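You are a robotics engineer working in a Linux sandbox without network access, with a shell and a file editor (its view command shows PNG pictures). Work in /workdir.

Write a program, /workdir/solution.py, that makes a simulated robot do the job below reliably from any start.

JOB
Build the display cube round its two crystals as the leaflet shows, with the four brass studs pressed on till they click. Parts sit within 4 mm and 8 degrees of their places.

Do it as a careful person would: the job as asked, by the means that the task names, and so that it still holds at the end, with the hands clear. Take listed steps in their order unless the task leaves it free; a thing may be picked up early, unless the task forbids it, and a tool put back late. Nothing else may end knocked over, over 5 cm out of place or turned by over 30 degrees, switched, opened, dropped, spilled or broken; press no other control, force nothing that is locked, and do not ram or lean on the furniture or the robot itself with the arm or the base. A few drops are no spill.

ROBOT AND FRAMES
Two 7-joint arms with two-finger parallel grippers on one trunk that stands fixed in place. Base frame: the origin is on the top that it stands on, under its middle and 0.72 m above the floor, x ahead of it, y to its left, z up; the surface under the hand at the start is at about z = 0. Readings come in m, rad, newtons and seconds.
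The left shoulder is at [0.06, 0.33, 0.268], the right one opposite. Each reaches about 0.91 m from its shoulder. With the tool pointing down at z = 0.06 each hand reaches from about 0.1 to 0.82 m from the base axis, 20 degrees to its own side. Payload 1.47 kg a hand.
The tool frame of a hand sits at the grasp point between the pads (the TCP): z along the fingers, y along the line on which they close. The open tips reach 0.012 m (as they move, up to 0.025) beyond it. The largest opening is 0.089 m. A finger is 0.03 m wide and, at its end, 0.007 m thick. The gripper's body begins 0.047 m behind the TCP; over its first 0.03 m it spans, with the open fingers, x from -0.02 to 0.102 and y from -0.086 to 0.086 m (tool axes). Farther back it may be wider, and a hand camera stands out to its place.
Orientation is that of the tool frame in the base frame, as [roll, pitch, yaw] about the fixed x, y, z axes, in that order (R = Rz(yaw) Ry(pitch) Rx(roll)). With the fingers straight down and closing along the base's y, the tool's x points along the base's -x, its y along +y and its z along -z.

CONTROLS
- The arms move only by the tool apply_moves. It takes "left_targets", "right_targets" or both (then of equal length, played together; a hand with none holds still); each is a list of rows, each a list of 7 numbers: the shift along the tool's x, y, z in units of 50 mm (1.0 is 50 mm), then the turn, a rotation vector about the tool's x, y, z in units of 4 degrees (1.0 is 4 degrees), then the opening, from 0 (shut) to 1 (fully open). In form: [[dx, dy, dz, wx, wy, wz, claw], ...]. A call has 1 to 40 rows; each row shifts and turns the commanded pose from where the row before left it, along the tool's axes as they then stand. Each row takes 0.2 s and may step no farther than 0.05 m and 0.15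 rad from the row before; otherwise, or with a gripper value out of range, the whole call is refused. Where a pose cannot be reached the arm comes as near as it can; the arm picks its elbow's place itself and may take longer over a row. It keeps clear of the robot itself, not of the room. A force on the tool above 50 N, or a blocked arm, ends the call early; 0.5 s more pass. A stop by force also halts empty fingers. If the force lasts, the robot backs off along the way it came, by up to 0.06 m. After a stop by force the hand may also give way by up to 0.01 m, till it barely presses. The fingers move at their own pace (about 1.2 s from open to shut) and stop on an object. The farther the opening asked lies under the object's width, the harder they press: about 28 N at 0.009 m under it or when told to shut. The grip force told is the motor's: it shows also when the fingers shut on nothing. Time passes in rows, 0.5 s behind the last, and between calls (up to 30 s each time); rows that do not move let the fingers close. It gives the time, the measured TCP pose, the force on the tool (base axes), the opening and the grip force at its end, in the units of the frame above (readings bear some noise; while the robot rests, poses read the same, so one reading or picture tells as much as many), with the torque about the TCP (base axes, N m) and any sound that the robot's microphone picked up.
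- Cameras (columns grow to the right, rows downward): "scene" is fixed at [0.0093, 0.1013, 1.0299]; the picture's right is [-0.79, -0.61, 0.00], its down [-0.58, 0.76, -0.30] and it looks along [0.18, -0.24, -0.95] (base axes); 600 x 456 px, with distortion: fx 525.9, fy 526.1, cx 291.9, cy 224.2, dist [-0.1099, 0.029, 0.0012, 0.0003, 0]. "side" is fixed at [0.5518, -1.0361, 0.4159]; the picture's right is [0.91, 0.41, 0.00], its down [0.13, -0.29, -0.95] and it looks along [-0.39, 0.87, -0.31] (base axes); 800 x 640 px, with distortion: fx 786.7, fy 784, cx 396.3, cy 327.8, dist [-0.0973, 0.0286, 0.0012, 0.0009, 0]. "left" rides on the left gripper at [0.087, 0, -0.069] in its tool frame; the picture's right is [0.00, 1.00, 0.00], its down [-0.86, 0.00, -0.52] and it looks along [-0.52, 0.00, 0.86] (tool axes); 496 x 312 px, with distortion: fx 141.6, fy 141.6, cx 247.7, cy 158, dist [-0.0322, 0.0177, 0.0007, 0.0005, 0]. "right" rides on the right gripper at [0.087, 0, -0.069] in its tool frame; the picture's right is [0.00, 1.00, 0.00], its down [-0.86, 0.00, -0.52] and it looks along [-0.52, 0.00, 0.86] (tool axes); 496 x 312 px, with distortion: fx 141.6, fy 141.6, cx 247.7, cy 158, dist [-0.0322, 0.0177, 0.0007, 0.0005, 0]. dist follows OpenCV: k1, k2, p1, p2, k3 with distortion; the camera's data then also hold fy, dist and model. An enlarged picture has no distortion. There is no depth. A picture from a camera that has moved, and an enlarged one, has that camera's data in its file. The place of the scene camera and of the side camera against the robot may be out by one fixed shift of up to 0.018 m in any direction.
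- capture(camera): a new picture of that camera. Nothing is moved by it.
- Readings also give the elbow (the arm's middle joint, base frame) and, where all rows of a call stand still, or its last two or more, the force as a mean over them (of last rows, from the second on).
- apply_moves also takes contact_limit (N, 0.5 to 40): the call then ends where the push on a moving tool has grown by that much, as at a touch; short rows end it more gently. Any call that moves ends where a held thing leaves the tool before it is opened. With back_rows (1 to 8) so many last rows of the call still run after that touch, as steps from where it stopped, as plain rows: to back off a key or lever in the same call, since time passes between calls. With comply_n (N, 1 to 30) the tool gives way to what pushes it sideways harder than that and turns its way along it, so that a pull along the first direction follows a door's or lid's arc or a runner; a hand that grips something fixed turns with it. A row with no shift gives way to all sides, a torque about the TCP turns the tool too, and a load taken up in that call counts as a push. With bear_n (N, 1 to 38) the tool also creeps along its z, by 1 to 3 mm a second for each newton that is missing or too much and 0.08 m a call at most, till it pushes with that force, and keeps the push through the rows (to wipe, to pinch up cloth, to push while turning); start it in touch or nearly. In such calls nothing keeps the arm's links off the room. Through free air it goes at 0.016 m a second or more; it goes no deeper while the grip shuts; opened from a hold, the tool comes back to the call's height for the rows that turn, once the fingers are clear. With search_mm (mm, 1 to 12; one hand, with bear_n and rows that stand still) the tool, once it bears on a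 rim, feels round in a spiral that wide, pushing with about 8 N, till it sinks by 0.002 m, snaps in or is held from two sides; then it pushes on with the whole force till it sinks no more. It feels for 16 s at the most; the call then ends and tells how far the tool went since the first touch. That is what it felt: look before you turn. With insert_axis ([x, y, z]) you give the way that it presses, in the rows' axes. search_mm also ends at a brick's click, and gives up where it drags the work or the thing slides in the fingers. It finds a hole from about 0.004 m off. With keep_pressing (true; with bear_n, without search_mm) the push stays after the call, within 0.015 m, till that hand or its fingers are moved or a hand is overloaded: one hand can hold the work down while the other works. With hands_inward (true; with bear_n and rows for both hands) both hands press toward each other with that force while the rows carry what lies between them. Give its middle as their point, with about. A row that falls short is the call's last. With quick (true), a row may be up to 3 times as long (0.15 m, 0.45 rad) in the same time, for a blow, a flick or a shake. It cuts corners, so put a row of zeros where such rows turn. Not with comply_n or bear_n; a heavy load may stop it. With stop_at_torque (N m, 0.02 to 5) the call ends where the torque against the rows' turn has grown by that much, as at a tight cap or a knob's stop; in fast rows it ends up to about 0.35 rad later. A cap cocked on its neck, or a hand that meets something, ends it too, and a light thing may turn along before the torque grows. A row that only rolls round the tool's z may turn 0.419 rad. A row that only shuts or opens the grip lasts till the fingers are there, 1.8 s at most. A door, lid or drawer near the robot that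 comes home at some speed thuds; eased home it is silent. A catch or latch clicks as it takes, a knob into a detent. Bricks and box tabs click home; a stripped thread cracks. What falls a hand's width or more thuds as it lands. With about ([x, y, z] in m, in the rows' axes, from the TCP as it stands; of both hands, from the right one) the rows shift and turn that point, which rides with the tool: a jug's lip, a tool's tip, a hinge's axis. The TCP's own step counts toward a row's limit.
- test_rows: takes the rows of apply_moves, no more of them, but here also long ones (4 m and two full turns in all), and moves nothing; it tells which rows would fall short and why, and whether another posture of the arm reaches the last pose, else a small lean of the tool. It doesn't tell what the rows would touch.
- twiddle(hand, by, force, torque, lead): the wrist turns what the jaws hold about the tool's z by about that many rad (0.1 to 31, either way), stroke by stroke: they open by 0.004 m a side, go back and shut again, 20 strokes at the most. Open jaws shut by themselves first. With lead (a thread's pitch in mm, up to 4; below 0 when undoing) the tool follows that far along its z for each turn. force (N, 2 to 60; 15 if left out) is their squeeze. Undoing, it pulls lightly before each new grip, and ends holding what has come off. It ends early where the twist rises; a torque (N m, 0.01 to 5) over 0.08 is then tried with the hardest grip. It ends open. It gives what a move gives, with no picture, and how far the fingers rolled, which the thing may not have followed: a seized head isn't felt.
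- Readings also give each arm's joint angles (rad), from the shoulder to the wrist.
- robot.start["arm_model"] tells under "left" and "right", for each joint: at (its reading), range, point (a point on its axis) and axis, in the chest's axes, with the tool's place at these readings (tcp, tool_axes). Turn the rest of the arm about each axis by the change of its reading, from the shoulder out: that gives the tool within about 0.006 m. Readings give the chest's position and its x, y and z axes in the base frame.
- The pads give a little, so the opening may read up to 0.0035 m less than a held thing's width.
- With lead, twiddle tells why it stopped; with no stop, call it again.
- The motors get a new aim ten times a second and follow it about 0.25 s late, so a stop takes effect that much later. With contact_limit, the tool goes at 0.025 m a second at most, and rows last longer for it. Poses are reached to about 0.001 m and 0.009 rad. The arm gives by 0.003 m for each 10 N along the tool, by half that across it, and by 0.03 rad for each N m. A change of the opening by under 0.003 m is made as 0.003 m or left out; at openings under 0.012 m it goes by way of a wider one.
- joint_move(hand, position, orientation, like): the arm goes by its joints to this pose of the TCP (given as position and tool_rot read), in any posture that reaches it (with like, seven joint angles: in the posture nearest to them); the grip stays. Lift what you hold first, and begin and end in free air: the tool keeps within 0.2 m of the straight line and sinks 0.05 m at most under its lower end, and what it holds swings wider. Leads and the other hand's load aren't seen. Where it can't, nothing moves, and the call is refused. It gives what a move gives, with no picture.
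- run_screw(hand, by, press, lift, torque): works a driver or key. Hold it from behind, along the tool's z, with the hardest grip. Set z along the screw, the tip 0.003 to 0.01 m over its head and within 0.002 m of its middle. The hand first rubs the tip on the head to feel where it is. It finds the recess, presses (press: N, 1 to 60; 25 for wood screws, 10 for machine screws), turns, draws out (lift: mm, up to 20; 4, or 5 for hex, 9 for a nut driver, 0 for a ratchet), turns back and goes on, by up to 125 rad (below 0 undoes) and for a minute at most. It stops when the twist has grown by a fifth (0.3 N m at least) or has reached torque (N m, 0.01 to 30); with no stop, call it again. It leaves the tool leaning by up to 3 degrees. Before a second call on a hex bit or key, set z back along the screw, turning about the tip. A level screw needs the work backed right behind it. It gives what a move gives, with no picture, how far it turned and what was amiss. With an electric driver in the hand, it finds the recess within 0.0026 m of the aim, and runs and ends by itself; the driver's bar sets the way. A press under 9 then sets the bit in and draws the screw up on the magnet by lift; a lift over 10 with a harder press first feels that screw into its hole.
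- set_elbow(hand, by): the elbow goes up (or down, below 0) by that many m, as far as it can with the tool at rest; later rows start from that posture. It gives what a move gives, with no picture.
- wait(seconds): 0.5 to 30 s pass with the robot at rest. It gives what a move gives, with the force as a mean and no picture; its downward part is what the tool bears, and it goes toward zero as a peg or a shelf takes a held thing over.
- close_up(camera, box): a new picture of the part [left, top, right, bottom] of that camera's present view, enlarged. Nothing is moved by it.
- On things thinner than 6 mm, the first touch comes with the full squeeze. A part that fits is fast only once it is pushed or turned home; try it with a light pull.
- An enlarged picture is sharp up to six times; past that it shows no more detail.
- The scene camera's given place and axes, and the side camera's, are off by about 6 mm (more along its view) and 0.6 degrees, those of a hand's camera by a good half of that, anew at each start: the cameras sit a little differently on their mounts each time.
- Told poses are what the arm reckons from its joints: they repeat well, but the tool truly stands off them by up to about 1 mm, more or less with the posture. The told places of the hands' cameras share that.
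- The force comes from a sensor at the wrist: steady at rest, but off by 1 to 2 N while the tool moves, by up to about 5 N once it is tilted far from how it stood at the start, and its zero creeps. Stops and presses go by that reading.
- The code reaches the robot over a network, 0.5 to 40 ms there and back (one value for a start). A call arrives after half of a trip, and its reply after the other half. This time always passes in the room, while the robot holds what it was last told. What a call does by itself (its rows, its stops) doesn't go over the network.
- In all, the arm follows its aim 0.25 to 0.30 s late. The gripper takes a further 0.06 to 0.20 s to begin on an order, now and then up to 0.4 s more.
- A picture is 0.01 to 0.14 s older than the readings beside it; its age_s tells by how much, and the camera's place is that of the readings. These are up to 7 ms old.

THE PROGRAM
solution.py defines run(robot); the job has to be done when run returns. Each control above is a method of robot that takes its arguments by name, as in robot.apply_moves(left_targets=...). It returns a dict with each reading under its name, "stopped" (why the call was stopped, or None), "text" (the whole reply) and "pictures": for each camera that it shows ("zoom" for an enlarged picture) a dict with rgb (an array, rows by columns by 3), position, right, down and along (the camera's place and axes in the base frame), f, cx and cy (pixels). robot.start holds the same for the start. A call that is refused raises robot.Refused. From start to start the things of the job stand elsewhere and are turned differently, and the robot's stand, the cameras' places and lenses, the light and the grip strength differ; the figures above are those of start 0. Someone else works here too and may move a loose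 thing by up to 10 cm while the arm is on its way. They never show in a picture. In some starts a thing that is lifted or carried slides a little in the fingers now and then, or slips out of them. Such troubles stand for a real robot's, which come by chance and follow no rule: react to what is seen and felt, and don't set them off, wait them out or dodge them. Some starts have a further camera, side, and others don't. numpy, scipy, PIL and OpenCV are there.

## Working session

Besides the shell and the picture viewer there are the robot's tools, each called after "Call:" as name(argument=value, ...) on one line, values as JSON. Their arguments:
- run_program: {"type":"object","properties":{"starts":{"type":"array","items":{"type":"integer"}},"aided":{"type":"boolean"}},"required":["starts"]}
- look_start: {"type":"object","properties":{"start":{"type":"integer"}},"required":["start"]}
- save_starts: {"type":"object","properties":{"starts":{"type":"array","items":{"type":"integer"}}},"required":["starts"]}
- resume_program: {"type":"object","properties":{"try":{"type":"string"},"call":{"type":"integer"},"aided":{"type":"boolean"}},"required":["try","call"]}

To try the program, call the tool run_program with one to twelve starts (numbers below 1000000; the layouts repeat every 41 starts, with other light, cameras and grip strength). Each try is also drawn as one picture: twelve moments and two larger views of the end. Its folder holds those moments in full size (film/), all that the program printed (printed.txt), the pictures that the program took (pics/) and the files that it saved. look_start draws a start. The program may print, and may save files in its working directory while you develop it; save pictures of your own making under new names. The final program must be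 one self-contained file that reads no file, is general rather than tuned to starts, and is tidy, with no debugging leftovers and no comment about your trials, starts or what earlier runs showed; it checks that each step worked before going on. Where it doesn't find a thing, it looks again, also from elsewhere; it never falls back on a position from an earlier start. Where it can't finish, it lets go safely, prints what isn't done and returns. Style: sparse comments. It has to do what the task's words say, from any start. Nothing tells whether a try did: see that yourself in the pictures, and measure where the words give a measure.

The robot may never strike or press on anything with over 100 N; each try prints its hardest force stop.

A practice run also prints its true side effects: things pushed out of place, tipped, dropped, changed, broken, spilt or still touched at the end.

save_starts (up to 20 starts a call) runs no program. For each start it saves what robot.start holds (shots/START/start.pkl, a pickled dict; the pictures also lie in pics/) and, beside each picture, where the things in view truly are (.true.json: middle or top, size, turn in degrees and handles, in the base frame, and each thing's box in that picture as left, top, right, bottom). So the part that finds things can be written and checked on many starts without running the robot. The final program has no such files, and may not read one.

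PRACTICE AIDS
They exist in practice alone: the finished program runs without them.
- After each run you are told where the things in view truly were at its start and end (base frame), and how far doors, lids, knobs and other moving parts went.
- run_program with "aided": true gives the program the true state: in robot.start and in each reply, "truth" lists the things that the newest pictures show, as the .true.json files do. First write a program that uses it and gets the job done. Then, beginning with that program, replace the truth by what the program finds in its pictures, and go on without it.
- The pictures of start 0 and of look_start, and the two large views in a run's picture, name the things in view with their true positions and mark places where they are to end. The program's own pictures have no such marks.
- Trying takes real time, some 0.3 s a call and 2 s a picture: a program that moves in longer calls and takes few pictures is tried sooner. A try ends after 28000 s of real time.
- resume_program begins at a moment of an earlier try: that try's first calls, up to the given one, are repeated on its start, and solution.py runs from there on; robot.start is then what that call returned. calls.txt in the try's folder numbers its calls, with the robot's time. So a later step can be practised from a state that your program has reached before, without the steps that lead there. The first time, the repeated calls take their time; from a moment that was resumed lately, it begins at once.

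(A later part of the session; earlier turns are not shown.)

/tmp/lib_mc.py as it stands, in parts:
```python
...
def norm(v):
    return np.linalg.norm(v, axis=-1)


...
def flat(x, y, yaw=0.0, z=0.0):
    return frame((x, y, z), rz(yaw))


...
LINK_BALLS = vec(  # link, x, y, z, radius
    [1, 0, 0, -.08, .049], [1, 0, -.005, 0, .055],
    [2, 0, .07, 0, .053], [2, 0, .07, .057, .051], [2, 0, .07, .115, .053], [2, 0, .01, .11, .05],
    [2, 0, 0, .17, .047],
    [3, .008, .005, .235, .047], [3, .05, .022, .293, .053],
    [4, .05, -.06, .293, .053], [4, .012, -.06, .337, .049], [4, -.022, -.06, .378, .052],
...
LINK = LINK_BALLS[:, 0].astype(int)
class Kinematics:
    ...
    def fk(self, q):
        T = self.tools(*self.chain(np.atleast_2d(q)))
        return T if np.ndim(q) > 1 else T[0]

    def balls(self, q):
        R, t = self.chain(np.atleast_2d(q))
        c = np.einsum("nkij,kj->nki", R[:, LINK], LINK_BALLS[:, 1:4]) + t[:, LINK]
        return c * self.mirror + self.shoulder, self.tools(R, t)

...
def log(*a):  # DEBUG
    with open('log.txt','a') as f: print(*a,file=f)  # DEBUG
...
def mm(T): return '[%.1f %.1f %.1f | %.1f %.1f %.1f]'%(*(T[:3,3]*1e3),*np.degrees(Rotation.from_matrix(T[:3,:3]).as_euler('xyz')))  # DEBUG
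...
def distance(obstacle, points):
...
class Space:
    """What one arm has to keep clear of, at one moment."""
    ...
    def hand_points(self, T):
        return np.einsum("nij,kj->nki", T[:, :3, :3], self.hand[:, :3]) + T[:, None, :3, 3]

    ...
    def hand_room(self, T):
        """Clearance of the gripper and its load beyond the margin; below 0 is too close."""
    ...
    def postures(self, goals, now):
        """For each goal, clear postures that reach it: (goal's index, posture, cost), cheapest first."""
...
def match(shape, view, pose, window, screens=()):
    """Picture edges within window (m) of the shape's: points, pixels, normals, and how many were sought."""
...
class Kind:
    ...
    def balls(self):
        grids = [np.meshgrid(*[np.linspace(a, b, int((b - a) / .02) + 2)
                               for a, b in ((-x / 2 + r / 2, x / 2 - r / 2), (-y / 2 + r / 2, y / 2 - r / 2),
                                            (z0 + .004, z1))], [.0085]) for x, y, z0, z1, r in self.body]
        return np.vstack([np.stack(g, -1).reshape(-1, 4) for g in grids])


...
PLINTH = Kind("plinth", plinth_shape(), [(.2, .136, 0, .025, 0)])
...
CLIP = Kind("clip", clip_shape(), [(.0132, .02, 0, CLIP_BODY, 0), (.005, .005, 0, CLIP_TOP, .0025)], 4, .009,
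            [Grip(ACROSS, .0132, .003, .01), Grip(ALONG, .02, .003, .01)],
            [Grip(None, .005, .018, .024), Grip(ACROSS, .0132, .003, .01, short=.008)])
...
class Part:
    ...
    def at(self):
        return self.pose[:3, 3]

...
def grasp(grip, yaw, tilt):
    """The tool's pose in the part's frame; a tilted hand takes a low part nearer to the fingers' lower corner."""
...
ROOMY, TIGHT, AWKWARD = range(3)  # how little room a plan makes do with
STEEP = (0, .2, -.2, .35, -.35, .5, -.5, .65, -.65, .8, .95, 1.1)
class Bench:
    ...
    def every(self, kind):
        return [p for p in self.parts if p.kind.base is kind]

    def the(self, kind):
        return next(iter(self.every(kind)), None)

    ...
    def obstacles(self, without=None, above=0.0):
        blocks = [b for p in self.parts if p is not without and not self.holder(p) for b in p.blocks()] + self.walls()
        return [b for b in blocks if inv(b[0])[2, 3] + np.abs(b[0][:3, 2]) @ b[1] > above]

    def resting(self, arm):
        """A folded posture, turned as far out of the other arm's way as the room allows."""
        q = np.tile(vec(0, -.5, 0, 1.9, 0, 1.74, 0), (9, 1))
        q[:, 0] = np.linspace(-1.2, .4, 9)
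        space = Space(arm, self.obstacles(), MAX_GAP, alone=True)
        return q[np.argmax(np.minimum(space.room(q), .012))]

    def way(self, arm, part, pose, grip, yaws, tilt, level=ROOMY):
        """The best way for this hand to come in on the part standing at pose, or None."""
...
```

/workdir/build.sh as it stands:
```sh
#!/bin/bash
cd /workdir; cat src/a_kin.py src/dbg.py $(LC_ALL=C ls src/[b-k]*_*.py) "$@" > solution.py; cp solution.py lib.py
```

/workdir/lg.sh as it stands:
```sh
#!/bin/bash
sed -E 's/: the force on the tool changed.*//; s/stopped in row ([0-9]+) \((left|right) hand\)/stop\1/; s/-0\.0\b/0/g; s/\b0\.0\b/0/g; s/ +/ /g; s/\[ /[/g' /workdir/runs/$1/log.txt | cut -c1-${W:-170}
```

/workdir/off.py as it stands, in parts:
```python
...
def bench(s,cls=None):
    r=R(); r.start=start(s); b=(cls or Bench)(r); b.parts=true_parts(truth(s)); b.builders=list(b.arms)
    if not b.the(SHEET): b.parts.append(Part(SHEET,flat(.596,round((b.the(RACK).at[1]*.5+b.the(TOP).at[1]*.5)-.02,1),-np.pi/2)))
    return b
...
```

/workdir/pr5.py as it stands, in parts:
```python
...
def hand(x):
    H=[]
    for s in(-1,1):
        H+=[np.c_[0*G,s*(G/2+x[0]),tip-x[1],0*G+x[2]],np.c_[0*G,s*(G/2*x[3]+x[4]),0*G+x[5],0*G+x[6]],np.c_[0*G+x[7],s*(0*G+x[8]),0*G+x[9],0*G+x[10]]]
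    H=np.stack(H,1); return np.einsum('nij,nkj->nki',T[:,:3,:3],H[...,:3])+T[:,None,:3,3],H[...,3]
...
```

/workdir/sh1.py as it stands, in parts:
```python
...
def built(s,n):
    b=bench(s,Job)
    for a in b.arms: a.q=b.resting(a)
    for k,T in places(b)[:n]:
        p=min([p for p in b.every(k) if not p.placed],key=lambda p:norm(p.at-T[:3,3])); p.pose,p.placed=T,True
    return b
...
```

```bash
cd /workdir && cat src/d_view.py
```

```text
# ---------------------------------------------------------------- pictures

class View:
    def __init__(self, picture, arm=None):
        self.rgb, self.arm = picture["rgb"], arm
        axes = np.array([picture["right"], picture["down"], picture["along"]], float).T
        self.told = frame(picture["position"] - (arm.bias if arm else np.zeros(3)),
                          Rotation.from_matrix(axes).as_matrix())
        self.f = vec(picture["f"], picture.get("fy", picture["f"]))
        self.c = vec(picture["cx"], picture["cy"])
        self.dist = np.array(picture.get("dist", np.zeros(5)), float)
        self.size = vec(*self.rgb.shape[1::-1])
        self.tool, self.gap = (arm.T, arm.gap) if arm else (None, None)
        self.open = np.ones(self.rgb.shape[:2], bool)
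        self.cache = {}

    @property
    def T(self):
        return self.told @ nudge(self.arm.mount) if self.arm else self.told

    def pixels(self, points, T=None):
        p = put(inv(self.T if T is None else T), points)
        z = np.maximum(p[..., 2], 1e-4)
        x, y = np.clip(p[..., 0] / z, -2.4, 2.4), np.clip(p[..., 1] / z, -2.4, 2.4)
        k1, k2, p1, p2, _ = self.dist
        r2 = x * x + y * y
        g = 1 + k1 * r2 + k2 * r2 * r2
        uv = np.stack([x * g + 2 * p1 * x * y + p2 * (r2 + 2 * x * x),
                       y * g + p1 * (r2 + 2 * y * y) + 2 * p2 * x * y], -1) * self.f + self.c
        return np.where(p[..., 2:] > 1e-3, uv, -1e4)

    def rays(self, uv):
        K = vec([self.f[0], 0, self.c[0]], [0, self.f[1], self.c[1]], [0, 0, 1])
        xy = cv2.undistortPoints(np.array(uv, float).reshape(-1, 1, 2), K, self.dist)[:, 0]
        return np.c_[xy, np.ones(len(xy))] @ self.T[:3, :3].T

    def on_level(self, uv, z):
        d, o = self.rays(uv), self.T[:3, 3]
        return o + d * ((z - o[2]) / np.minimum(d[:, 2], -1e-3))[:, None]

    def inside(self, uv, border=2):
        u, v = np.moveaxis(np.clip(uv, 0, self.size - 1).astype(int), -1, 0)
        return ((uv > border) & (uv < self.size - 1 - border)).all(-1) & self.open[v, u]

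    def box_round(self, points):
        uv = np.clip(self.pixels(points), 0, self.size - 1)
        share = min(max(((uv.max(0) - uv.min(0) + 4) / self.size).max(), 1 / 6), .98)
        half = share * self.size / 2
        middle = np.clip((uv.max(0) + uv.min(0)) / 2, half, self.size - half)
        return [float(v) for v in (*(middle - half), *(middle + half))]

    def chroma(self):
        """Log red/green and blue/green of each pixel."""
        if "chroma" not in self.cache:
            level = np.log(cv2.GaussianBlur(self.rgb.astype(np.float32), (0, 0), .7) + 14)
            self.cache["chroma"] = level[..., 0] - level[..., 1], level[..., 2] - level[..., 1]
        return self.cache["chroma"]

    def layer(self, cue):
        if cue == "any":
            return self.rgb.astype(np.float32) * .7
        if cue == "bright":
            return self.rgb.astype(np.float32).mean(2, keepdims=True)
        red, blue = self.chroma()
        return {"teal": -90 * red, "purple": 45 * (red + blue), "warm": 70 * (red - blue)}[cue][..., None]

    def slopes(self, cue, blur):
        """Smoothed gradients, scaled so that a step edge reads about its height."""
        if (cue, blur) not in self.cache:
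            layer = cv2.GaussianBlur(self.layer(cue), (0, 0), blur)
            gain = 2.5 * np.hypot(blur, 1) / 8
            self.cache[cue, blur] = [np.atleast_3d(cv2.Sobel(layer, -1, dx, 1 - dx, scale=gain)) for dx in (1, 0)]
        return self.cache[cue, blur]

    def edge_strength(self, cue, blur, uv, normal):
        """The step in the cue, across and along lines with these normals; uv is lines x samples x 2."""
        u, v = uv[..., 0].astype(np.float32), uv[..., 1].astype(np.float32)
        gx, gy = (cv2.remap(g, u, v, cv2.INTER_LINEAR).reshape(*u.shape, -1) for g in self.slopes(cue, blur))
        nx, ny = normal.astype(np.float32).T[:, :, None, None]
        across, along = gx * nx + gy * ny, gx * ny - gy * nx
        across = np.sqrt((across * across).sum(-1)) if cue == "any" else np.maximum(-across[..., 0], 0)
        return across, np.sqrt((along * along).sum(-1))


# ---------------------------------------------------------------- shapes

def oblong(sx, sy, z, x=0.0, y=0.0):
    return vec([-sx, -sy, 0], [sx, -sy, 0], [sx, sy, 0], [-sx, sy, 0]) / 2 + [x, y, z]


def circle(r, z, x=0.0, y=0.0, n=32):
    a = np.arange(n) * 2 * np.pi / n
    return np.c_[x + r * np.cos(a), y + r * np.sin(a), np.full(n, z)]


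def unit(v):
    return v / np.maximum(norm(v), 1e-12)[..., None]


class Solid:
    """A convex body through a stack of level rings."""

    def __init__(self, *rings):
        r = self.rings = np.array(rings)
        side = unit(np.cross(np.roll(r, -1, 1)[:-1] - r[:-1], r[1:] - r[:-1]))
        cap = np.tile(UP, (1, r.shape[1], 1))
        self.faces = np.concatenate([-cap, side, cap])
        self.normals = np.vstack([side.reshape(-1, 3), -UP, UP])
        self.offsets = (r.reshape(-1, 3) @ self.normals.T).max(0)

    def tipped(self, T):
        new = copy(self)
        new.rings, new.normals = put(T, self.rings), self.normals @ T[:3, :3].T
        new.offsets = self.offsets + new.normals @ T[:3, 3]
        return new

    def hides(self, points, eye):
        start, end = points @ self.normals.T - self.offsets + 2e-4, eye @ self.normals.T - self.offsets + 2e-4
        t = start / np.where(np.abs(start - end) < 1e-12, 1e-12, start - end)
        enter, leave = np.where(start > end, t, 0).max(1), np.where(start < end, t, 1).min(1)
        return np.maximum(enter, 0) < np.minimum(leave, 1)

    def depths(self, eye, rays):
        """How far along each ray the body, a little grown, begins; 9 for a miss."""
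        rate = rays @ self.normals.T
        t = (self.offsets + .0008 - eye @ self.normals.T) / np.where(np.abs(rate) < 1e-9, 1e-9, rate)
        enter, leave = np.where(rate < 0, t, 0).max(1), np.where(rate > 0, t, 9).min(1)
        return np.where(enter < leave, enter, 9)

    def edges(self, cue, creases=False, lowest=0):
        """Rows of: start, end, the two faces' normals, which way is out, shown as outline only, cue."""
        r, f, n = self.rings, self.faces, self.rings.shape[1]
        rows = [(r[i, k], r[i, (k + 1) % n], f[i, k], f[i + 1, k], f[i, k] + f[i + 1, k], not creases, cue)
                for i in range(lowest, len(r)) for k in range(n)]
        return rows + [(r[i, k], r[i + 1, k], f[i + 1, k], f[i + 1, k - 1], f[i + 1, k] + f[i + 1, k - 1],
                        n > 4 or not creases, cue) for i in range(len(r) - 1) for k in range(n)]


def brick(sx, sy, z0, z1, x=0.0, y=0.0):
    return Solid(oblong(sx, sy, z0, x, y), oblong(sx, sy, z1, x, y))


def turned(*profile, x=0.0, y=0.0):
    return Solid(*[circle(r, z, x, y) for r, z in profile])


def loop(ring, cue, sign=1):
    """The edge of a patch that faces up and has more (or less) of the cue than what lies round it."""
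    return [(a, b, UP, UP, sign * np.cross(b - a, UP), False, cue) for a, b in zip(ring, np.roll(ring, -1, 0))]


def tipped(T, edges):
    return [(put(T, a), put(T, b), *(T[:3, :3] @ v for v in ways), outline, cue) for a, b, *ways, outline, cue in edges]


class Shape:
    def __init__(self, solids, edges, spacing, clear=(), least=1):
        self.solids, self.bodies = solids, [*solids, *clear]
        rows = [(a + (b - a) * (k + .5) / n, unit(b - a), *rest) for a, b, *rest in edges
                for n in [max(int(norm(b - a) / spacing), least)] for k in range(n)]
        self.points, self.along, self.face_a, self.face_b, self.out, self.outline, self.cue = map(np.array, zip(*rows))
        self.corners = np.vstack([s.rings.reshape(-1, 3) for s in self.bodies])
        self.bulk = brick(*np.ptp(self.corners, axis=0)[:2], 0, self.corners[:, 2].max()) if solids else clear[0]

    def shown(self, view, pose, screens=()):
        """The edge points in sight: their indices, pixels and outward normals in the picture."""
        eye = put(inv(pose), view.T[:3, 3])
        sight = eye - self.points
        a, b = (self.face_a * sight).sum(1) > 0, (self.face_b * sight).sum(1) > 0
        k = np.flatnonzero(np.where(self.outline, a ^ b, a | b))
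        world = put(pose, self.points[k])
        uv = view.pixels(world)
        keep = view.inside(uv)
        for solid in self.solids:
            keep &= ~solid.hides(self.points[k], eye)
        for solid, T in [*screens, *gripper_screens(view)]:
            keep &= ~solid.hides(put(inv(T), world), put(inv(T), view.T[:3, 3]))
        along = view.pixels(world + 1e-4 * self.along[k] @ pose[:3, :3].T) - uv
        normal = unit(along[:, ::-1] * [1, -1])
        out = view.pixels(world + 1e-4 * unit(self.out[k]) @ pose[:3, :3].T) - uv
        normal *= np.where((normal * out).sum(1) < 0, -1, 1)[:, None]
        keep &= norm(along) > .25e-4 * view.f[0] / norm(sight[k])
        return k[keep], uv[keep], normal[keep]


def gripper_screens(view):
    if view.tool is None:
        return []
    if "gripper" not in view.cache:
        tip, half = tip_of(view.gap), view.gap / 2
        solids = [brick(.072, .108, -.16, -.05)]
        for s in (-1, 1):
            solids += [brick(.031, .0075, tip - .055, tip + .001, y=s * (half + .004)),
                       brick(.034, .032, -.06, tip - .046, y=s * (half + .019)),
                       brick(.024, .019, tip - .06, tip - .007, y=s * (half + .0095))]
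        view.cache["gripper"] = [(s, view.tool) for s in solids]
    return view.cache["gripper"]


def sweep(shape, views, pose, reach, step, turns=(0.0,), screens=(), axes=(0, 1)):
    """The best of a grid of shifts along two of the pose's axes and turns about the third; gives score and pose."""
    grids = [np.arange(-round(r / step), round(r / step) + 1) * step for r in np.broadcast_to(reach, 2)]
    shifts = np.stack(np.meshgrid(*grids), -1).reshape(-1, 2) @ pose[:3, list(axes)].T
    trials = [pose @ frame(R=rot(turn * np.eye(3)[3 - sum(axes)])) for turn in turns]
    scores, counts = np.zeros((2, len(trials), len(shifts)))
    for trial, score, count in zip(trials, scores, counts):
        for view in views:
            k, _, normal = shape.shown(view, trial, screens)
            stride = 1 + len(k) // 130
            k, normal = k[::stride], normal[::stride]
            blur = float(np.clip(round(.55 * step * view.f[0] / norm(pose[:3, 3] - view.T[:3, 3])), 1, 8))
            for cue in set(shape.cue[k]):
                m = shape.cue[k] == cue
                uv = view.pixels(put(trial, shape.points[k[m]])[:, None] + shifts)
                across, along = view.edge_strength(cue, blur, uv, normal[m])
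                seen = stride * view.inside(uv)
                score += (seen * across ** 2 / (across ** 2 + 6 * along ** 2 + 18 ** 2)).sum(0)
                count += seen.sum(0)
    scores /= np.maximum(counts, max(.8 * counts.max(), 12))
    turn, shift = np.unravel_index(scores.argmax(), scores.shape)
    return scores.max(), moved(trials[turn], shifts[shift] * (scores.max() > 0))


def match(shape, view, pose, window, screens=()):
    """Picture edges within window (m) of the shape's: points, pixels, normals, and how many were sought."""
    k, uv, normal = shape.shown(view, pose, screens)
    if not len(k):
        return np.zeros((0, 3)), uv, normal, 0
    span = max(window * view.f[0] / norm(put(pose, shape.points[k].mean(0)) - view.T[:3, 3]), 2.0)
    offsets = np.linspace(-span, span, 2 * int(span * 1.5) + 3)
    found, good = np.zeros(len(k)), np.zeros(len(k), bool)
    for cue in set(shape.cue[k]):
        m = shape.cue[k] == cue
        across, along = view.edge_strength(cue, 1.0, uv[m, None] + offsets[:, None] * normal[m, None], normal[m])
        a, b, c = across[:, :-2], across[:, 1:-1], across[:, 2:]
        peak = (b >= a) & (b > c) & (b > 7) & (b > 1.6 * along[:, 1:-1])
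        worth = np.where(peak, np.sqrt(b) * np.exp(-(offsets[1:-1] / span) ** 2), 0)
        row, j = np.arange(len(b)), worth.argmax(1)
        a, b, c = a[row, j], b[row, j], c[row, j]
        found[m] = offsets[j + 1] + (offsets[1] - offsets[0]) * .5 * (c - a) / np.maximum(2 * b - a - c, 1e-6)
        good[m] = worth.max(1) > 0
    return shape.points[k][good], (uv + found[:, None] * normal)[good], normal[good], len(k)


def misfit(view, pose, matches, T=None):
    points, uv, normal, _ = matches
    return ((view.pixels(put(pose, points), T) - uv) * normal).sum(1)


def fit(shape, views, pose, give, windows=(.002, .0012, .0007), screens=()):
    """Aligns the shape's edges with the pictures; give is the spread of the pose's six errors, in its own axes.

    Gives the pose and the share of the edge points that found an edge."""
    give, x = vec(*give), np.zeros(6)
    for window in windows:
        found = [(v, match(shape, v, pose @ nudge(x * give), window, screens), v.T) for v in views]
        found = [f for f in found if len(f[1][0]) >= 4]
        if not found:
            return pose, 0.0

        def errors(x):
            return np.concatenate([misfit(v, pose @ nudge(x * give), m, T) for v, m, T in found])

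        scale = np.concatenate([np.full(len(m[0]), max(.3 * window * v.f[0] / norm(pose[:3, 3] - T[:3, 3]), .7))
                                for v, m, T in found])
        e = errors(x)
        J = np.stack([(errors(x + 1e-3 * d) - e) / 1e-3 for d in np.eye(6)], 1)
        dx = np.zeros(6)
        for _ in range(8):
            w = min(.5, 40 / len(e)) / (1 + ((e + J @ dx) / scale) ** 2) ** 2
            dx = -np.linalg.solve(J.T @ (w[:, None] * J) + np.eye(6), J.T @ (w * e) + x)
        x = x + dx
    hits = (np.abs(e + J @ dx) < 2 * scale).sum()
    return pose @ nudge(x * give), hits / max(sum(m[3] for _, m, _ in found), 20)
```

```bash
cd /workdir && cat > w35.py <<'EOF'
from sh1 import *
b=built(35,8); p=min(b.every(CLIP),key=lambda p:norm(p.at[:2]-[.15,-.327])); p.placed=False
print(mm(p.pose), mm(b.the(PLINTH).pose))
for q in b.parts:
    if not q.placed: print(q.kind.name, mm(q.pose))
for pose in (p.pose, flat(.1485,-.3254,np.radians(70.8))):
  p.pose=pose
  for grip in CLIP.grips+CLIP.spare_grips:
    for arm in b.arms:
      out=[]
      for tilt in STEEP+(1.25,1.4):
        yaws=b.yaws(grip.yaw,AWKWARD)
        things=b.obstacles(p,grip.tips-.001)
        sp=Space(arm,things,grip.width+.009,margin=.0015,other=b.resting(arm.other))
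        tools=p.pose@np.array([grasp(grip,y,tilt) for y in yaws])
        room=sp.hand_room(tools); free=np.flatnonzero(room>0)
        po=sp.postures(tools[free],arm.q)
        w=b.way(arm,p,p.pose,grip,yaws,tilt,AWKWARD)
        out.append('%.2f:%.1f/%d/%d%s'%(tilt,room.max()*1e3,len(free),len(po),'*' if w else ''))
      print(grip.yaw and round(grip.yaw,1),grip.width,grip.short,arm.name[0],' '.join(out[6:]))
EOF
./build.sh >/dev/null; python3 w35.py
```

```text
[150.0 -327.0 0.0 | 0.0 0.0 71.0] [262.0 -50.0 0.0 | 0.0 0.0 -90.0]
plinth [262.0 -50.0 0.0 | 0.0 0.0 -90.0]
clip [150.0 -327.0 0.0 | 0.0 0.0 71.0]
top pane [339.0 -327.0 0.0 | 0.0 0.0 74.0]
stud [147.0 -138.0 0.0 | 0.0 0.0 85.0]
stud [138.0 9.0 0.0 | 0.0 0.0 77.0]
stud [-12.0 -143.0 0.0 | 0.0 0.0 4.0]
stud [401.0 -76.0 0.0 | 0.0 0.0 -138.0]
leaflet [546.0 -50.0 0.0 | 0.0 0.0 -90.0]
rack [297.1 208.5 0.0 | 0.0 0.0 -88.0]
1.6 0.0132 0.0 l -0.50:-10.5/0/0 0.65:-12.9/0/0 -0.65:-9.2/0/0 0.80:-8.9/0/0 0.95:-7.8/0/0 1.10:-6.3/0/0 1.25:-16.7/0/0 1.40:-33.9/0/0
1.6 0.0132 0.0 r -0.50:-10.5/0/0 0.65:-12.9/0/0 -0.65:-9.2/0/0 0.80:-8.9/0/0 0.95:-7.8/0/0 1.10:-6.3/0/0 1.25:-16.7/0/0 1.40:-33.9/0/0
0.0 0.02 0.0 l -0.50:-29.9/0/0 0.65:-22.9/0/0 -0.65:-22.9/0/0 0.80:-19.2/0/0 0.95:-17.9/0/0 1.10:-16.3/0/0 1.25:-14.6/0/0 1.40:-33.9/0/0
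0.0 0.02 0.0 r -0.50:-29.9/0/0 0.65:-22.9/0/0 -0.65:-22.9/0/0 0.80:-19.2/0/0 0.95:-17.9/0/0 1.10:-16.3/0/0 1.25:-14.6/0/0 1.40:-33.9/0/0
None 0.005 0.0 l -0.50:-12.7/0/0 0.65:-12.1/0/0 -0.65:-12.1/0/0 0.80:-10.7/0/0 0.95:-8.6/0/0 1.10:-5.9/0/0 1.25:-2.8/0/0 1.40:-18.9/0/0
None 0.005 0.0 r -0.50:-12.7/0/0 0.65:-12.1/0/0 -0.65:-12.1/0/0 0.80:-10.7/0/0 0.95:-8.6/0/0 1.10:-5.9/0/0 1.25:-2.8/0/0 1.40:-18.9/0/0
1.6 0.0132 0.008 l -0.50:-3.4/0/0 0.65:-5.8/0/0 -0.65:-2.7/0/0 0.80:-2.2/0/0 0.95:-0.9/0/0 1.10:0.8/1/0 1.25:-16.9/0/0 1.40:-33.9/0/0
1.6 0.0132 0.008 r -0.50:-3.4/0/0 0.65:-5.8/0/0 -0.65:-2.7/0/0 0.80:-2.2/0/0 0.95:-0.9/0/0 1.10:0.8/1/4* 1.25:-16.9/0/0 1.40:-33.9/0/0
1.6 0.0132 0.0 l -0.50:-12.1/0/0 0.65:-14.1/0/0 -0.65:-10.6/0/0 0.80:-10.3/0/0 0.95:-9.3/0/0 1.10:-7.8/0/0 1.25:-16.2/0/0 1.40:-33.9/0/0
1.6 0.0132 0.0 r -0.50:-12.1/0/0 0.65:-14.1/0/0 -0.65:-10.6/0/0 0.80:-10.3/0/0 0.95:-9.3/0/0 1.10:-7.8/0/0 1.25:-16.2/0/0 1.40:-33.9/0/0
0.0 0.02 0.0 l -0.50:-29.8/0/0 0.65:-22.7/0/0 -0.65:-22.7/0/0 0.80:-20.2/0/0 0.95:-18.8/0/0 1.10:-17.1/0/0 1.25:-15.3/0/0 1.40:-33.9/0/0
0.0 0.02 0.0 r -0.50:-29.8/0/0 0.65:-22.7/0/0 -0.65:-22.7/0/0 0.80:-20.2/0/0 0.95:-18.8/0/0 1.10:-17.1/0/0 1.25:-15.3/0/0 1.40:-33.9/0/0
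None 0.005 0.0 l -0.50:-14.1/0/0 0.65:-13.5/0/0 -0.65:-13.5/0/0 0.80:-12.2/0/0 0.95:-10.1/0/0 1.10:-7.4/0/0 1.25:-4.3/0/0 1.40:-18.9/0/0
None 0.005 0.0 r -0.50:-14.1/0/0 0.65:-13.5/0/0 -0.65:-13.5/0/0 0.80:-12.2/0/0 0.95:-10.1/0/0 1.10:-7.4/0/0 1.25:-4.3/0/0 1.40:-18.9/0/0
1.6 0.0132 0.008 l -0.50:-5.1/0/0 0.65:-7.1/0/0 -0.65:-4.2/0/0 0.80:-3.7/0/0 0.95:-2.5/0/0 1.10:-0.8/0/0 1.25:-16.9/0/0 1.40:-33.9/0/0
1.6 0.0132 0.008 r -0.50:-5.1/0/0 0.65:-7.1/0/0 -0.65:-4.2/0/0 0.80:-3.7/0/0 0.95:-2.5/0/0 1.10:-0.8/0/0 1.25:-16.9/0/0 1.40:-33.9/0/0
```

```bash
cd /workdir && W=250 ./lg.sh 029_start66 | grep -n -E "REFUSED|SWING|^pick|TROUBLE|LOST|shove" | awk '{k=$0; sub(/^[0-9]+:/,"",k); if (k!=prev) print; prev=k}' | head -70; grep -c -E "REFUSED" runs/029_*/log.txt runs/028_*/log.txt; grep -c -E "SWING" runs/029_*/log.txt runs/028_*/log.txt
```

```text
27:pick tall crystal 0 right 0 0.0285 0.016 [] 86.8
49:pick squat crystal 0 right -0.35 0.0375 0.016 relay [] 128.4
56:pick squat crystal 0 right 0 0.0375 0.016 [] 167.3
76:pick mirror 0 left 0 0.005 0.016 [] 198.9
99:pick side pane 0 right 0 0.005 0.016 [] 264.2
114:pick side pane 0 left 0.5 0.005 0.016 [] 325.9
119:REFUSED it found no way there; nothing moved [-0.592 -0.077 0.986 2.203 -0.185 1.82 1.141] [-0.4621 0.2619 1.5845 2.0806 -0.2816 1.9622 -0.3805]
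120:REFUSED it found no way there; nothing moved [-0.449 0.145 1.531 2.084 -0.232 1.937 -0.475] [-0.2757 0.6034 2.1278 1.9609 -0.3804 2.1023 -1.8994]
121:SWING OFF None [-0.2757 0.6034 2.1278 1.9609 -0.3804 2.1023 -1.8994] [-0.075 0.815 2.087 1.937 -0.456 2.201 -1.698]
131:pick clip 0 left 0 0.0132 0.016 [] 402.9
154:pick clip 0 left 1.1 0.0132 0.016 relay [] 452.8
161:pick clip 0 left 0 0.0132 0.016 [] 496.3
186:pick clip 0 right -0.65 0.0132 0.016 relay [] 534.1
193:pick clip 0 right -0.2 0.0132 0.016 [] 570.6
211:pick clip 0 left 0.8 0.0132 0.016 relay [] 602.6
218:pick clip 0 left 0 0.0132 0.016 [] 644.5
237:pick top pane 0 left 0 0.022 0.016 [] 677.4
258:pick stud 0 left -0.2 0.016 0.016 [] 709.9
282:pick stud 0 left 0 0.016 0.016 [] 755.9
306:pick stud 0 left -0.2 0.016 0.016 [] 799.5
330:pick stud 0 left -0.35 0.016 0.016 relay [] 843.9
331:REFUSED it found no way there; nothing moved [1.299 0.321 0.435 2.075 -0.538 0.513 -2.368] [1.3298 0.4701 0.3873 1.9938 -0.5267 0.4028 -2.6086]
332:SWING OFF None [1.3298 0.4701 0.3873 1.9938 -0.5267 0.4028 -2.6086] [1.29 0.382 0.438 2.044 -0.56 0.478 -2.431]
333:REFUSED it found no way there; nothing moved [1.29 0.382 0.438 2.044 -0.56 0.478 -2.431] [1.3298 0.4701 0.3873 1.9938 -0.5267 0.4028 -2.6086]
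334:SWING OFF None [1.3298 0.4701 0.3873 1.9938 -0.5267 0.4028 -2.6086] [1.285 0.382 0.442 2.046 -0.559 0.476 -2.443]
335:REFUSED it found no way there; nothing moved [1.285 0.382 0.442 2.046 -0.559 0.476 -2.443] [1.3298 0.4701 0.3873 1.9938 -0.5267 0.4028 -2.6086]
336:SWING OFF None [1.3298 0.4701 0.3873 1.9938 -0.5267 0.4028 -2.6086] [1.285 0.382 0.442 2.046 -0.559 0.476 -2.443]
337:REFUSED it found no way there; nothing moved [1.285 0.382 0.442 2.046 -0.559 0.476 -2.443] [1.3298 0.4701 0.3873 1.9938 -0.5267 0.4028 -2.6086]
338:SWING OFF None [1.3298 0.4701 0.3873 1.9938 -0.5267 0.4028 -2.6086] [1.285 0.382 0.442 2.046 -0.559 0.476 -2.443]
339:TROUBLE the left arm finds no way
340:pick stud 0 left -0.5 0.016 0.016 relay [] 865.3
343:LOST the stud is not where it was
345:TROUBLE the left arm finds no way
348:pick stud 0 left 0.65 0.016 0.016 relay [] 920.5
349:REFUSED it found no way there; nothing moved [0.909 0.84 1.213 1.888 -1.358 0.213 0.464] [0.5169 1.1035 1.3507 2.1047 -1.9419 0.8666 1.3112]
350:SWING OFF None [0.5169 1.1035 1.3507 2.1047 -1.9419 0.8666 1.3112] [0.817 0.627 0.92 2.065 -1.756 0.365 1.443]
351:REFUSED it found no way there; nothing moved [0.862 0.887 1.372 2.028 -2.007 0.384 1.613] [0.5169 1.1035 1.3507 2.1047 -1.9419 0.8666 1.3112]
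352:REFUSED it found no way there; nothing moved [0.698 0.974 1.349 2.063 -1.97 0.611 1.475] [0.5169 1.1035 1.3507 2.1047 -1.9419 0.8666 1.3112]
353:SWING OFF None [0.5169 1.1035 1.3507 2.1047 -1.9419 0.8666 1.3112] [0.595 0.915 1.243 2.094 -1.878 0.67 1.396]
354:REFUSED it found no way there; nothing moved [0.595 0.915 1.243 2.094 -1.878 0.67 1.396] [0.5169 1.1035 1.3507 2.1047 -1.9419 0.8666 1.3112]
355:SWING OFF None [0.5169 1.1035 1.3507 2.1047 -1.9419 0.8666 1.3112] [0.595 0.915 1.243 2.094 -1.878 0.67 1.396]
356:REFUSED it found no way there; nothing moved [0.595 0.915 1.243 2.094 -1.878 0.67 1.396] [0.5169 1.1035 1.3507 2.1047 -1.9419 0.8666 1.3112]
357:SWING OFF None [0.5169 1.1035 1.3507 2.1047 -1.9419 0.8666 1.3112] [0.595 0.915 1.243 2.094 -1.878 0.67 1.396]
358:TROUBLE the left arm finds no way
359:pick stud 0 left -0.65 0.016 0.016 relay [] 944.3
360:REFUSED it found no way there; nothing moved [0.595 0.915 1.243 2.094 -1.878 0.67 1.396] [0.712 0.8771 1.2075 2.048 -1.7977 0.8607 0.0539]
361:SWING OFF None [0.712 0.8771 1.2075 2.048 -1.7977 0.8607 0.0539] [0.623 0.894 1.227 2.079 -1.819 0.688 1.121]
362:REFUSED it found no way there; nothing moved [0.623 0.894 1.227 2.079 -1.819 0.688 1.121] [0.726 0.8666 1.1995 2.0405 -1.7682 0.8697 -0.0836]
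363:SWING OFF None [0.726 0.8666 1.1995 2.0405 -1.7682 0.8697 -0.0836] [0.623 0.894 1.227 2.079 -1.819 0.688 1.122]
364:REFUSED it found no way there; nothing moved [0.623 0.894 1.227 2.079 -1.819 0.688 1.122] [0.726 0.8666 1.1995 2.0405 -1.7682 0.8697 -0.0831]
365:SWING OFF None [0.726 0.8666 1.1995 2.0405 -1.7682 0.8697 -0.0831] [0.623 0.894 1.227 2.079 -1.819 0.688 1.122]
366:REFUSED it found no way there; nothing moved [0.623 0.894 1.227 2.079 -1.819 0.688 1.122] [0.726 0.8666 1.1995 2.0405 -1.7682 0.8697 -0.0831]
367:SWING OFF None [0.726 0.8666 1.1995 2.0405 -1.7682 0.8697 -0.0831] [0.623 0.894 1.227 2.079 -1.819 0.688 1.122]
368:TROUBLE the left arm finds no way
369:pick stud 0 left 0.8 0.016 0.016 relay [] 951.7
370:REFUSED it found no way there; nothing moved [0.623 0.894 1.227 2.079 -1.819 0.688 1.122] [0.8852 0.7815 1.1135 2.0682 -1.8735 1.0762 2.0325]
371:SWING OFF None [0.8852 0.7815 1.1135 2.0682 -1.8735 1.0762 2.0325] [0.623 0.894 1.227 2.079 -1.819 0.688 1.122]
372:REFUSED it found no way there; nothing moved [0.623 0.894 1.227 2.079 -1.819 0.688 1.122] [0.8852 0.7815 1.1135 2.0682 -1.8735 1.0762 2.0325]
373:SWING OFF None [0.8852 0.7815 1.1135 2.0682 -1.8735 1.0762 2.0325] [0.623 0.894 1.227 2.079 -1.819 0.688 1.122]
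374:REFUSED it found no way there; nothing moved [0.623 0.894 1.227 2.079 -1.819 0.688 1.122] [0.8852 0.7815 1.1135 2.0682 -1.8735 1.0762 2.0325]
375:SWING OFF None [0.8852 0.7815 1.1135 2.0682 -1.8735 1.0762 2.0325] [0.623 0.894 1.227 2.079 -1.819 0.688 1.122]
376:REFUSED it found no way there; nothing moved [0.623 0.894 1.227 2.079 -1.819 0.688 1.122] [0.8852 0.7815 1.1135 2.0682 -1.8735 1.0762 2.0325]
377:SWING OFF None [0.8852 0.7815 1.1135 2.0682 -1.8735 1.0762 2.0325] [0.623 0.894 1.227 2.079 -1.819 0.688 1.122]
378:TROUBLE the left arm finds no way
379:pick stud 0 right 1.1 0.016 0.016 relay [] 958.5
380:REFUSED it found no way there; nothing moved [-2.327 0.73 -1.611 2.464 0.576 1.702 2.014] [-2.1852 1.1714 -1.3962 2.5162 0.5887 1.8432 2.2378]
381:SWING OFF None [-2.1852 1.1714 -1.3962 2.5162 0.5887 1.8432 2.2378] [-2.215 0.991 -1.388 2.532 0.522 1.754 2.346]
382:REFUSED it found no way there; nothing moved [-2.215 0.991 -1.388 2.532 0.522 1.754 2.346] [-2.1852 1.1714 -1.3962 2.5162 0.5887 1.8432 2.2378]
383:SWING OFF None [-2.1852 1.1714 -1.3962 2.5162 0.5887 1.8432 2.2378] [-2.215 0.991 -1.389 2.532 0.522 1.754 2.346]
384:REFUSED it found no way there; nothing moved [-2.215 0.991 -1.389 2.532 0.522 1.754 2.346] [-2.1852 1.1714 -1.3962 2.5162 0.5887 1.8432 2.2378]
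runs/029_start62/log.txt:0
runs/029_start66/log.txt:27
runs/029_start71/log.txt:0
runs/029_start73/log.txt:0
runs/029_start76/log.txt:0
runs/029_start77/log.txt:1
runs/028_start41/log.txt:0
runs/028_start53/log.txt:0
runs/028_start56/log.txt:7
runs/028_start59/log.txt:0
runs/028_start62/log.txt:0
runs/028_start76/log.txt:0
runs/029_start62/log.txt:1
runs/029_start66/log.txt:25
runs/029_start71/log.txt:2
runs/029_start73/log.txt:0
runs/029_start76/log.txt:0
runs/029_start77/log.txt:1
runs/028_start41/log.txt:0
runs/028_start53/log.txt:3
runs/028_start56/log.txt:0
runs/028_start59/log.txt:5
runs/028_start62/log.txt:0
runs/028_start76/log.txt:0
```

```bash
cd /workdir && cat > rf2.py <<'EOF'
from sh1 import *
import re,glob
def parts_of(b,arm,q,gap=.03):
    sp=Space(arm,[],gap,other=b.resting(arm.other))
    links,T=arm.kin.balls(q); r=LINK_BALLS[:,4]; hp=sp.hand_points(T)[0]; hr=sp.hand[:,3]
    P=np.vstack([links[0],hp]); Rr=np.r_[r,hr]; idx=np.r_[LINK,np.full(len(hr),7)]
    out=[]
    for i,s in enumerate(b.stand):
        d=distance(s,P)-Rr; d[idx<2]=1
        if d.min()<.035: out.append('stand%d/L%d#%d:%.0f'%(i,idx[d.argmin()],d.argmin(),d.min()*1e3))
    d=norm(P[:,None]-sp.other[:,:3])-Rr[:,None]-sp.other[:,3]
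    if d.min()<.05: out.append('other L%d:%.0f'%(idx[d.min(1).argmin()],d.min()*1e3))
    D=norm(P[:,None]-P)-Rr[:,None]-Rr
    for a in range(1,8):
        for c in range(a+2,8):
            m=D[np.ix_(idx==a,idx==c)].min()
            if m<.03 and (a,c) not in ((2,4),(4,6),(5,7),(1,3)): out.append('L%d-L%d:%.0f'%(a,c,m*1e3))
    d=norm(P[idx>=3,None]-arm.guard[:,:3])-Rr[idx>=3,None]-arm.guard[:,3]
    if d.min()<.03: out.append('guard L%d:%.0f'%(idx[idx>=3][d.min(1).argmin()],d.min()*1e3))
    return ' '.join(out)
if __name__=='__main__':
  for run in sys.argv[1:]:
    s=int(run.split('start')[1])%41; b=bench(s,Job); last=None; hand='left'
    for l in open(f'runs/{run}/log.txt'):
        m=re.match(r'(pick .*|outlook|cal|shove .*) (left|right)',l)
        if m: hand=m.group(2)
        if l.startswith('SWING'):
            a,c=[np.array(x.split(),float) for x in re.findall(r'\[([^\]]*)\]',l)]
            if last is not None and np.abs(c-last).max()<.03: continue
            last=c
            for arm in b.arms:
                if arm.name==hand: print(run,hand,c.round(2),'err %.0f'%(1e3*norm(arm.kin.fk(a)[:3,3]-arm.kin.fk(c)[:3,3])),(arm.kin.fk(c)[:3,3]).round(3),'|',parts_of(b,arm,c),'| goal',parts_of(b,arm,a))
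EOF
python3 rf2.py 029_start66 029_start71 029_start77 029_start62 028_start53 028_start59 027_start24 027_start28 027_start1 027_start17; W=250 ./lg.sh 029_start66 | sed -n '385,420p' | cut -c1-150 | grep -v REFUSED
```

```text
029_start66 left [-0.08  0.82  2.09  1.94 -0.46  2.2  -1.7 ] err 1 [0.111 0.069 0.334] | other L6:47 | goal other L6:43
029_start66 left [ 1.29  0.38  0.44  2.04 -0.56  0.48 -2.43] err 29 [-0.015 -0.249  0.113] | stand8/L7#42:33 other L6:29 guard L7:23 | goal stand8/L7#56:21 stand10/L7#42:26 other L7:24 guard L7:11
029_start66 left [ 0.82  0.63  0.92  2.06 -1.76  0.36  1.44] err 25 [-0.045 -0.263  0.104] | stand3/L6#20:34 other L5:29 | goal stand8/L7#34:25 stand10/L7#29:32 other L7:27 guard L7:14
029_start66 left [ 0.6   0.92  1.24  2.09 -1.88  0.67  1.4 ] err 24 [-0.045 -0.262  0.102] | stand3/L6#19:32 other L5:37 | goal stand8/L7#34:25 stand10/L7#29:32 other L7:27 guard L7:14
029_start66 left [ 0.62  0.89  1.23  2.08 -1.82  0.69  1.12] err 12 [-0.044 -0.263  0.1  ] | stand3/L6#19:35 other L5:35 guard L7:27 | goal stand3/L6#18:33 stand8/L7#27:35 stand10/L7#29:33 other L7:43
029_start66 right [-2.22  0.99 -1.39  2.53  0.52  1.75  2.35] err 3 [-0.039 -0.26   0.088] | stand10/L7#42:23 | goal stand10/L7#42:21
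029_start66 right [-2.23  1.   -1.58  2.65  0.64  1.76  2.42] err 6 [-0.033 -0.26   0.09 ] | stand10/L7#42:26 | goal stand8/L7#30:32 stand10/L7#43:28 guard L7:26
029_start71 left [ 0.74  0.46  0.32  1.63  0.34  0.61 -1.4 ] err 2 [ 0.391 -0.277  0.237] |  | goal 
029_start71 left [ 0.92  0.57  0.03  1.37 -0.02  1.19 -0.02] err 79 [ 0.429 -0.181  0.191] |  | goal 
029_start77 left [ 1.55  0.3  -1.64  2.27  0.28  2.15 -1.48] err 0 [0.22  0.278 0.247] |  | goal 
029_start62 left [ 0.92  0.14 -0.09  1.3  -0.1   1.88  1.71] err 2 [0.385 0.013 0.42 ] |  | goal 
028_start53 left [ 0.87  0.94  0.58  1.12 -0.14  1.12 -1.33] err 2 [ 0.241 -0.339  0.123] | other L7:28 | goal other L7:28
028_start53 left [ 1.62  0.73 -2.21  1.95  0.4   2.16  0.12] err 7 [0.315 0.334 0.354] |  | goal 
028_start53 right [-0.31 -0.93  0.64  1.93 -0.96  2.61  1.54] err 1 [ 0.048 -0.332  0.592] |  | goal stand3/L4#12:34
028_start59 left [ 0.84 -0.24 -0.01  2.65  0.01  0.74  2.19] err 45 [0.291 0.076 0.116] |  | goal 
028_start59 left [ 2.   -0.65 -0.1   1.75  2.38 -1.53 -2.18] err 1 [0.183 0.117 0.554] |  | goal 
028_start59 left [ 1.78 -0.97  0.54  1.92  2.67 -0.69 -1.49] err 1 [-0.142  0.129  0.653] |  | goal 
028_start59 left [ 1.12 -0.81  0.88  1.84  0.01  1.5   2.42] err 0 [-0.163  0.03   0.479] | stand3/L7#52:33 | goal stand3/L7#52:32
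028_start59 left [ 1.23 -0.92 -0.66  1.53  0.45  2.03  1.67] err 1 [0.218 0.286 0.64 ] |  | goal 
027_start17 left [-0.29  0.19  0.03  2.2   0.09  1.09  0.21] err 1 [0.439 0.412 0.092] |  | goal 
SWING OFF None [-2.1852 1.1714 -1.3962 2.5162 0.5887 1.8432 2.2378] [-2.215 0.991 -1.389 2.532 0.522 1.754 2.346]
SWING OFF None [-2.1852 1.1714 -1.3962 2.5162 0.5887 1.8432 2.2378] [-2.215 0.991 -1.389 2.532 0.522 1.754 2.346]
TROUBLE the right arm finds no way
pick stud 0 right 0.8 0.016 0.016 relay [] 996.4
SWING OFF None [-2.1847 0.928 -1.7519 2.7528 0.6612 1.7009 2.5502] [-2.234 1.004 -1.585 2.648 0.639 1.765 2.423]
SWING OFF None [-2.1847 0.928 -1.7519 2.7528 0.6612 1.7009 2.5502] [-2.234 1.004 -1.585 2.646 0.639 1.763 2.421]
SWING OFF None [-2.1847 0.928 -1.7519 2.7528 0.6612 1.7009 2.5502] [-2.234 1.004 -1.585 2.648 0.639 1.763 2.421]
SWING OFF None [-2.1847 0.928 -1.7519 2.7528 0.6612 1.7009 2.5502] [-2.234 1.004 -1.585 2.648 0.639 1.763 2.421]
TROUBLE the right arm finds no way
pick stud 0 right 0.95 0.016 0.016 relay [] 1003.6
 sight stud [-22.8 -269.1 0 | 0 0 0] off [0.3 0.3 0 | 0 0 0] 0.69 0.83 TRUE[0.8 -0.9 0. ] t0
 gap 0.0156 [0.1 0.8 1.8] [-0.2 -0.3 -0.1 | -0.2 -0.1 0.1] None
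 grip [0 -0.3 0 | 0 0 0] 0.81 TRUE[0.9 -1.4 0. ] t0
 lifted 0.0156 [0. 0.8 1.9] None
 load -1.0 0.69 0.0156 TRUE[-1. -0.7 -1.1] t0
 set down [0 0.8 0.8 | 0.1 0.2 0.1] [-1.9 -3.6 -2. ] stop10
pick stud 0 left 0 0.016 0.016 [] 1044.4
 sight stud [320.6 -124.7 0 | 0 0 -149.9] off [-0.2 -1.7 0 | 0 0 0] 0.68 0.85 TRUE[-1.1 1. 0. ] t0
 gap 0.0161 [-0.2 -0.4 0.3] [-0.1 0 0 | 0 0 0.1] None
 grip [-0.8 0.1 0 | 0 0 0] 0.78 TRUE[0.6 -1.4 0. ] t0
 lifted 0.0161 [-0.1 -0.1 -0.1] None
 measure plinth [-0.2 0.2 0 | 0 0 0] 0.55 TRUE[-0.8 -0.5 0. ] t0
 load 0 0.77 0.0161 TRUE[0.5 -1.5 0.2] t0
 load 0 0.76 0.0161 TRUE[1.5 -1.2 -0.3] t0
 measure clip [78.7 31.6 118.0 | -0.1 0.1 0.6] 0.64 TRUE[-1.4 0.2 -0. ] t0
 at [-0.4 -0.6 1.5 | 0.1 0.1 0] [-0.2 0.1 0.8] 0.0161
 at [-0.4 -0.6 1.5 | 0.1 0.1 0] [-0.2 0.1 0.8] 0.0161
 bear [-0.3 0.5 4.3] [0.1 -0.7 3.8]
 bear [-0.3 0.7 4.1] [0. -0.6 7.4]
 at [0 0.6 1.1 | -0.3 0.2 0] [0. -1. 7.5] 0.0161
 at [0 0.6 1.1 | -0.3 0.2 0] [0. -1. 7.5] 0.0161
```

```bash
cd /workdir && cat dev.py mos.py | head -70; ls runs/028_start53 | grep -v pkl | tail -30; ls runs/028_start53/pics | tail -5;  W=190 ./lg.sh 028_start53 | tail -22
```

```text
import pickle, numpy as np, json, cv2, glob
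def start(s): return pickle.load(open(f'/workdir/shots/{s}/start.pkl','rb'))
def truth(s):
    th={}
    for f in glob.glob(f'/workdir/shots/{s}/pics/*.true.json'):
        for t in json.load(open(f))['things']:
            th[(t['name'],tuple(t['centre']))]=t
    return list(th.values())
def proj(c,P):
    d=np.asarray(P,float)-c['position']; z=d@c['along']; x=d@c['right']/z; y=d@c['down']/z
    if 'dist' in c:
        k=c['dist']; r2=x*x+y*y; g=1+k[0]*r2+k[1]*r2*r2
        x,y=x*g+2*k[2]*x*y+k[3]*(r2+2*x*x), y*g+k[2]*(r2+2*y*y)+2*k[3]*x*y
    return np.stack([np.where(z>0,c['f']*x+c['cx'],-99), c.get('fy',c['f'])*y+c['cy']],-1)
def load(f):
    c={k:(np.array(v) if isinstance(v,list) else v) for k,v in json.load(open(f[:-4]+'.json')).items()}
    c['rgb']=cv2.imread(f)[...,::-1].copy(); return c
class FA:
    def __init__(s): s.mount=np.zeros(6); s.T=None; s.gap=None
def lv(f,arm=None,gap=None):
    import lib
    v=lib.View(load(f),arm)
    if gap is not None:
        v.gap=gap; v.tool=v.told@lib.inv(lib.frame((.087,0,-.069),lib.vec([0,1,0],[-.8563,0,-.5165],[-.5165,0,.8563]).T))
    return v
def draw(shape,v,pose,scale=1,screens=()):
    import lib
    im=cv2.resize(v.rgb[...,::-1],None,fx=scale,fy=scale,interpolation=cv2.INTER_CUBIC).copy()
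    k,uv,n=shape.shown(v,pose,screens)
    for p in uv: cv2.circle(im,tuple(int(x) for x in ((p+.5)*scale-.5)*16),12,(0,0,255),-1,cv2.LINE_AA,4)
    return im
def sv(run,n,arms={}):
    import lib
    d=pickle.load(open(glob.glob(f'/workdir/runs/{run:03d}*/s{n:03d}.pkl' if isinstance(run,int) else f'/workdir/runs/{run}/s{n:03d}.pkl')[0],'rb'))
    v=lib.View.__new__(lib.View); v.__dict__.update(d); v.cache={}; v.arm=None; v.open=d.get('open',np.ones(v.rgb.shape[:2],bool))
    if d['hand']:
        v.arm=arms.get(d['hand']) or FA()
        if d['hand'] not in arms: v.arm.mount=d['mount']
    return v
import cv2,glob,numpy as np,sys
def mos(files,cols,out='/tmp/m.png',w=None):
    ims=[cv2.imread(f) if isinstance(f,str) else f for f in files]
    if w: ims=[cv2.resize(i,(w,int(i.shape[0]*w/i.shape[1])),interpolation=cv2.INTER_AREA) for i in ims]
    H=max(i.shape[0] for i in ims);W=max(i.shape[1] for i in ims)
    rows=(len(ims)+cols-1)//cols
    M=np.zeros((rows*H,cols*W,3),np.uint8)
    for k,i in enumerate(ims):
        M[k//cols*H:k//cols*H+i.shape[0],k%cols*W:k%cols*W+i.shape[1]]=i
    cv2.imwrite(out,M)
if __name__=='__main__':
    mos(sys.argv[3:],int(sys.argv[1]),w=int(sys.argv[2]) or None)
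s031_measure_plinth.jpg
s032_measure_tall_crystal.jpg
s033_sight_squat_crystal.jpg
s034_grip_squat_crystal.jpg
s035_measure_plinth.jpg
s036_load_squat_crystal.jpg
s037_load_squat_crystal.jpg
s038_measure_plinth.jpg
s039_measure_squat_crystal.jpg
s040_sight_mirror.jpg
s041_grip_mirror.jpg
s042_measure_plinth.jpg
s043_load_mirror.jpg
s044_foot_mirror.jpg
s045_measure_plinth.jpg
s046_measure_mirror.jpg
s047_measure_plinth.jpg
s048_inspect.jpg
s049_sight_side_pane.jpg
s050_grip_side_pane.jpg
s051_measure_plinth.jpg
s052_load_side_pane.jpg
s053_foot_side_pane.jpg
s054_measure_plinth.jpg
s055_measure_side_pane.jpg
s056_measure_plinth.jpg
s057_inspect.jpg
s058_sight_side_pane.jpg
s059_grip_side_pane.jpg
solution.py
608_zoom.png
609_zoom.json
609_zoom.png
610_zoom.json
610_zoom.png
outlook right [212.3 -148.3 376.2 | -165.1 0.4 91.8] 6 0 483.9
outlook right [110.6 -540.9 375.6 | -165.2 0.3 2.0] 6 0 491.6
outlook left [83.9 104.5 374.3 | -165.8 -0.3 91.9] 6 0 493.7
outlook left [249.4 -59.7 375.3 | -165.6 -0.2 91.9] 5 16 497.3
outlook left [248.5 73.5 374.7 | -165.5 -0.3 -88.0] 5 0 505.3
outlook left [241.3 203.7 374.9 | -165.7 -0.1 2.1] 5 0 509.0
outlook left [254.0 -189.3 374.7 | -165.6 0 92.2] 8 0 518.3
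outlook right [265.7 -446.8 375.9 | -165.3 0.6 1.9] 6 0 522.2
outlook left [126.9 68.2 374.7 | -165.3 0 1.9] 8 0 529.4
outlook right [257.0 -317.2 376.2 | -165.2 0.4 92.1] 7 0 533.2
outlook left [137.1 -191.7 375.4 | -165.5 0.1 -87.9] 7 0 541.8
outlook left [130.3 -63.7 374.5 | -165.8 -0.2 92.2] 6 0 549.9
outlook left [291.3 -103.7 376.0 | -165.4 -0.2 92.3] 8 300 553.9
outlook left [287.4 27.2 374.7 | -165.4 0 92.0] 8 192 557.3
outlook right [187.9 -493.7 375.6 | -165.4 0.2 2.1] 7 131 563.7
outlook left [281.7 285.9 375.4 | -165.4 0.1 -177.8] 5 83 568.3
outlook right [295.1 -234.2 375.8 | -165.1 0.6 -177.8] 5 55 577.7
outlook right [166.0 24.8 375.7 | -165.5 0.2 92.0] 7 45 586.4
SWING OFF None [-0.6447 -1.1614 0.622 1.9867 -0.8802 2.3253 1.287 ] [-0.307 -0.93 0.644 1.932 -0.958 2.606 1.536]
outlook left [45.2 151.2 375.0 | -165.2 -0.1 -88.3] 8 40 605.4
outlook right [170.8 -104.9 376.0 | -165.5 0.2 91.9] 6 37 609.0
outlook left [283.2 156.2 375.5 | -165.5 0.1 92.1] 6 34 623.3
```

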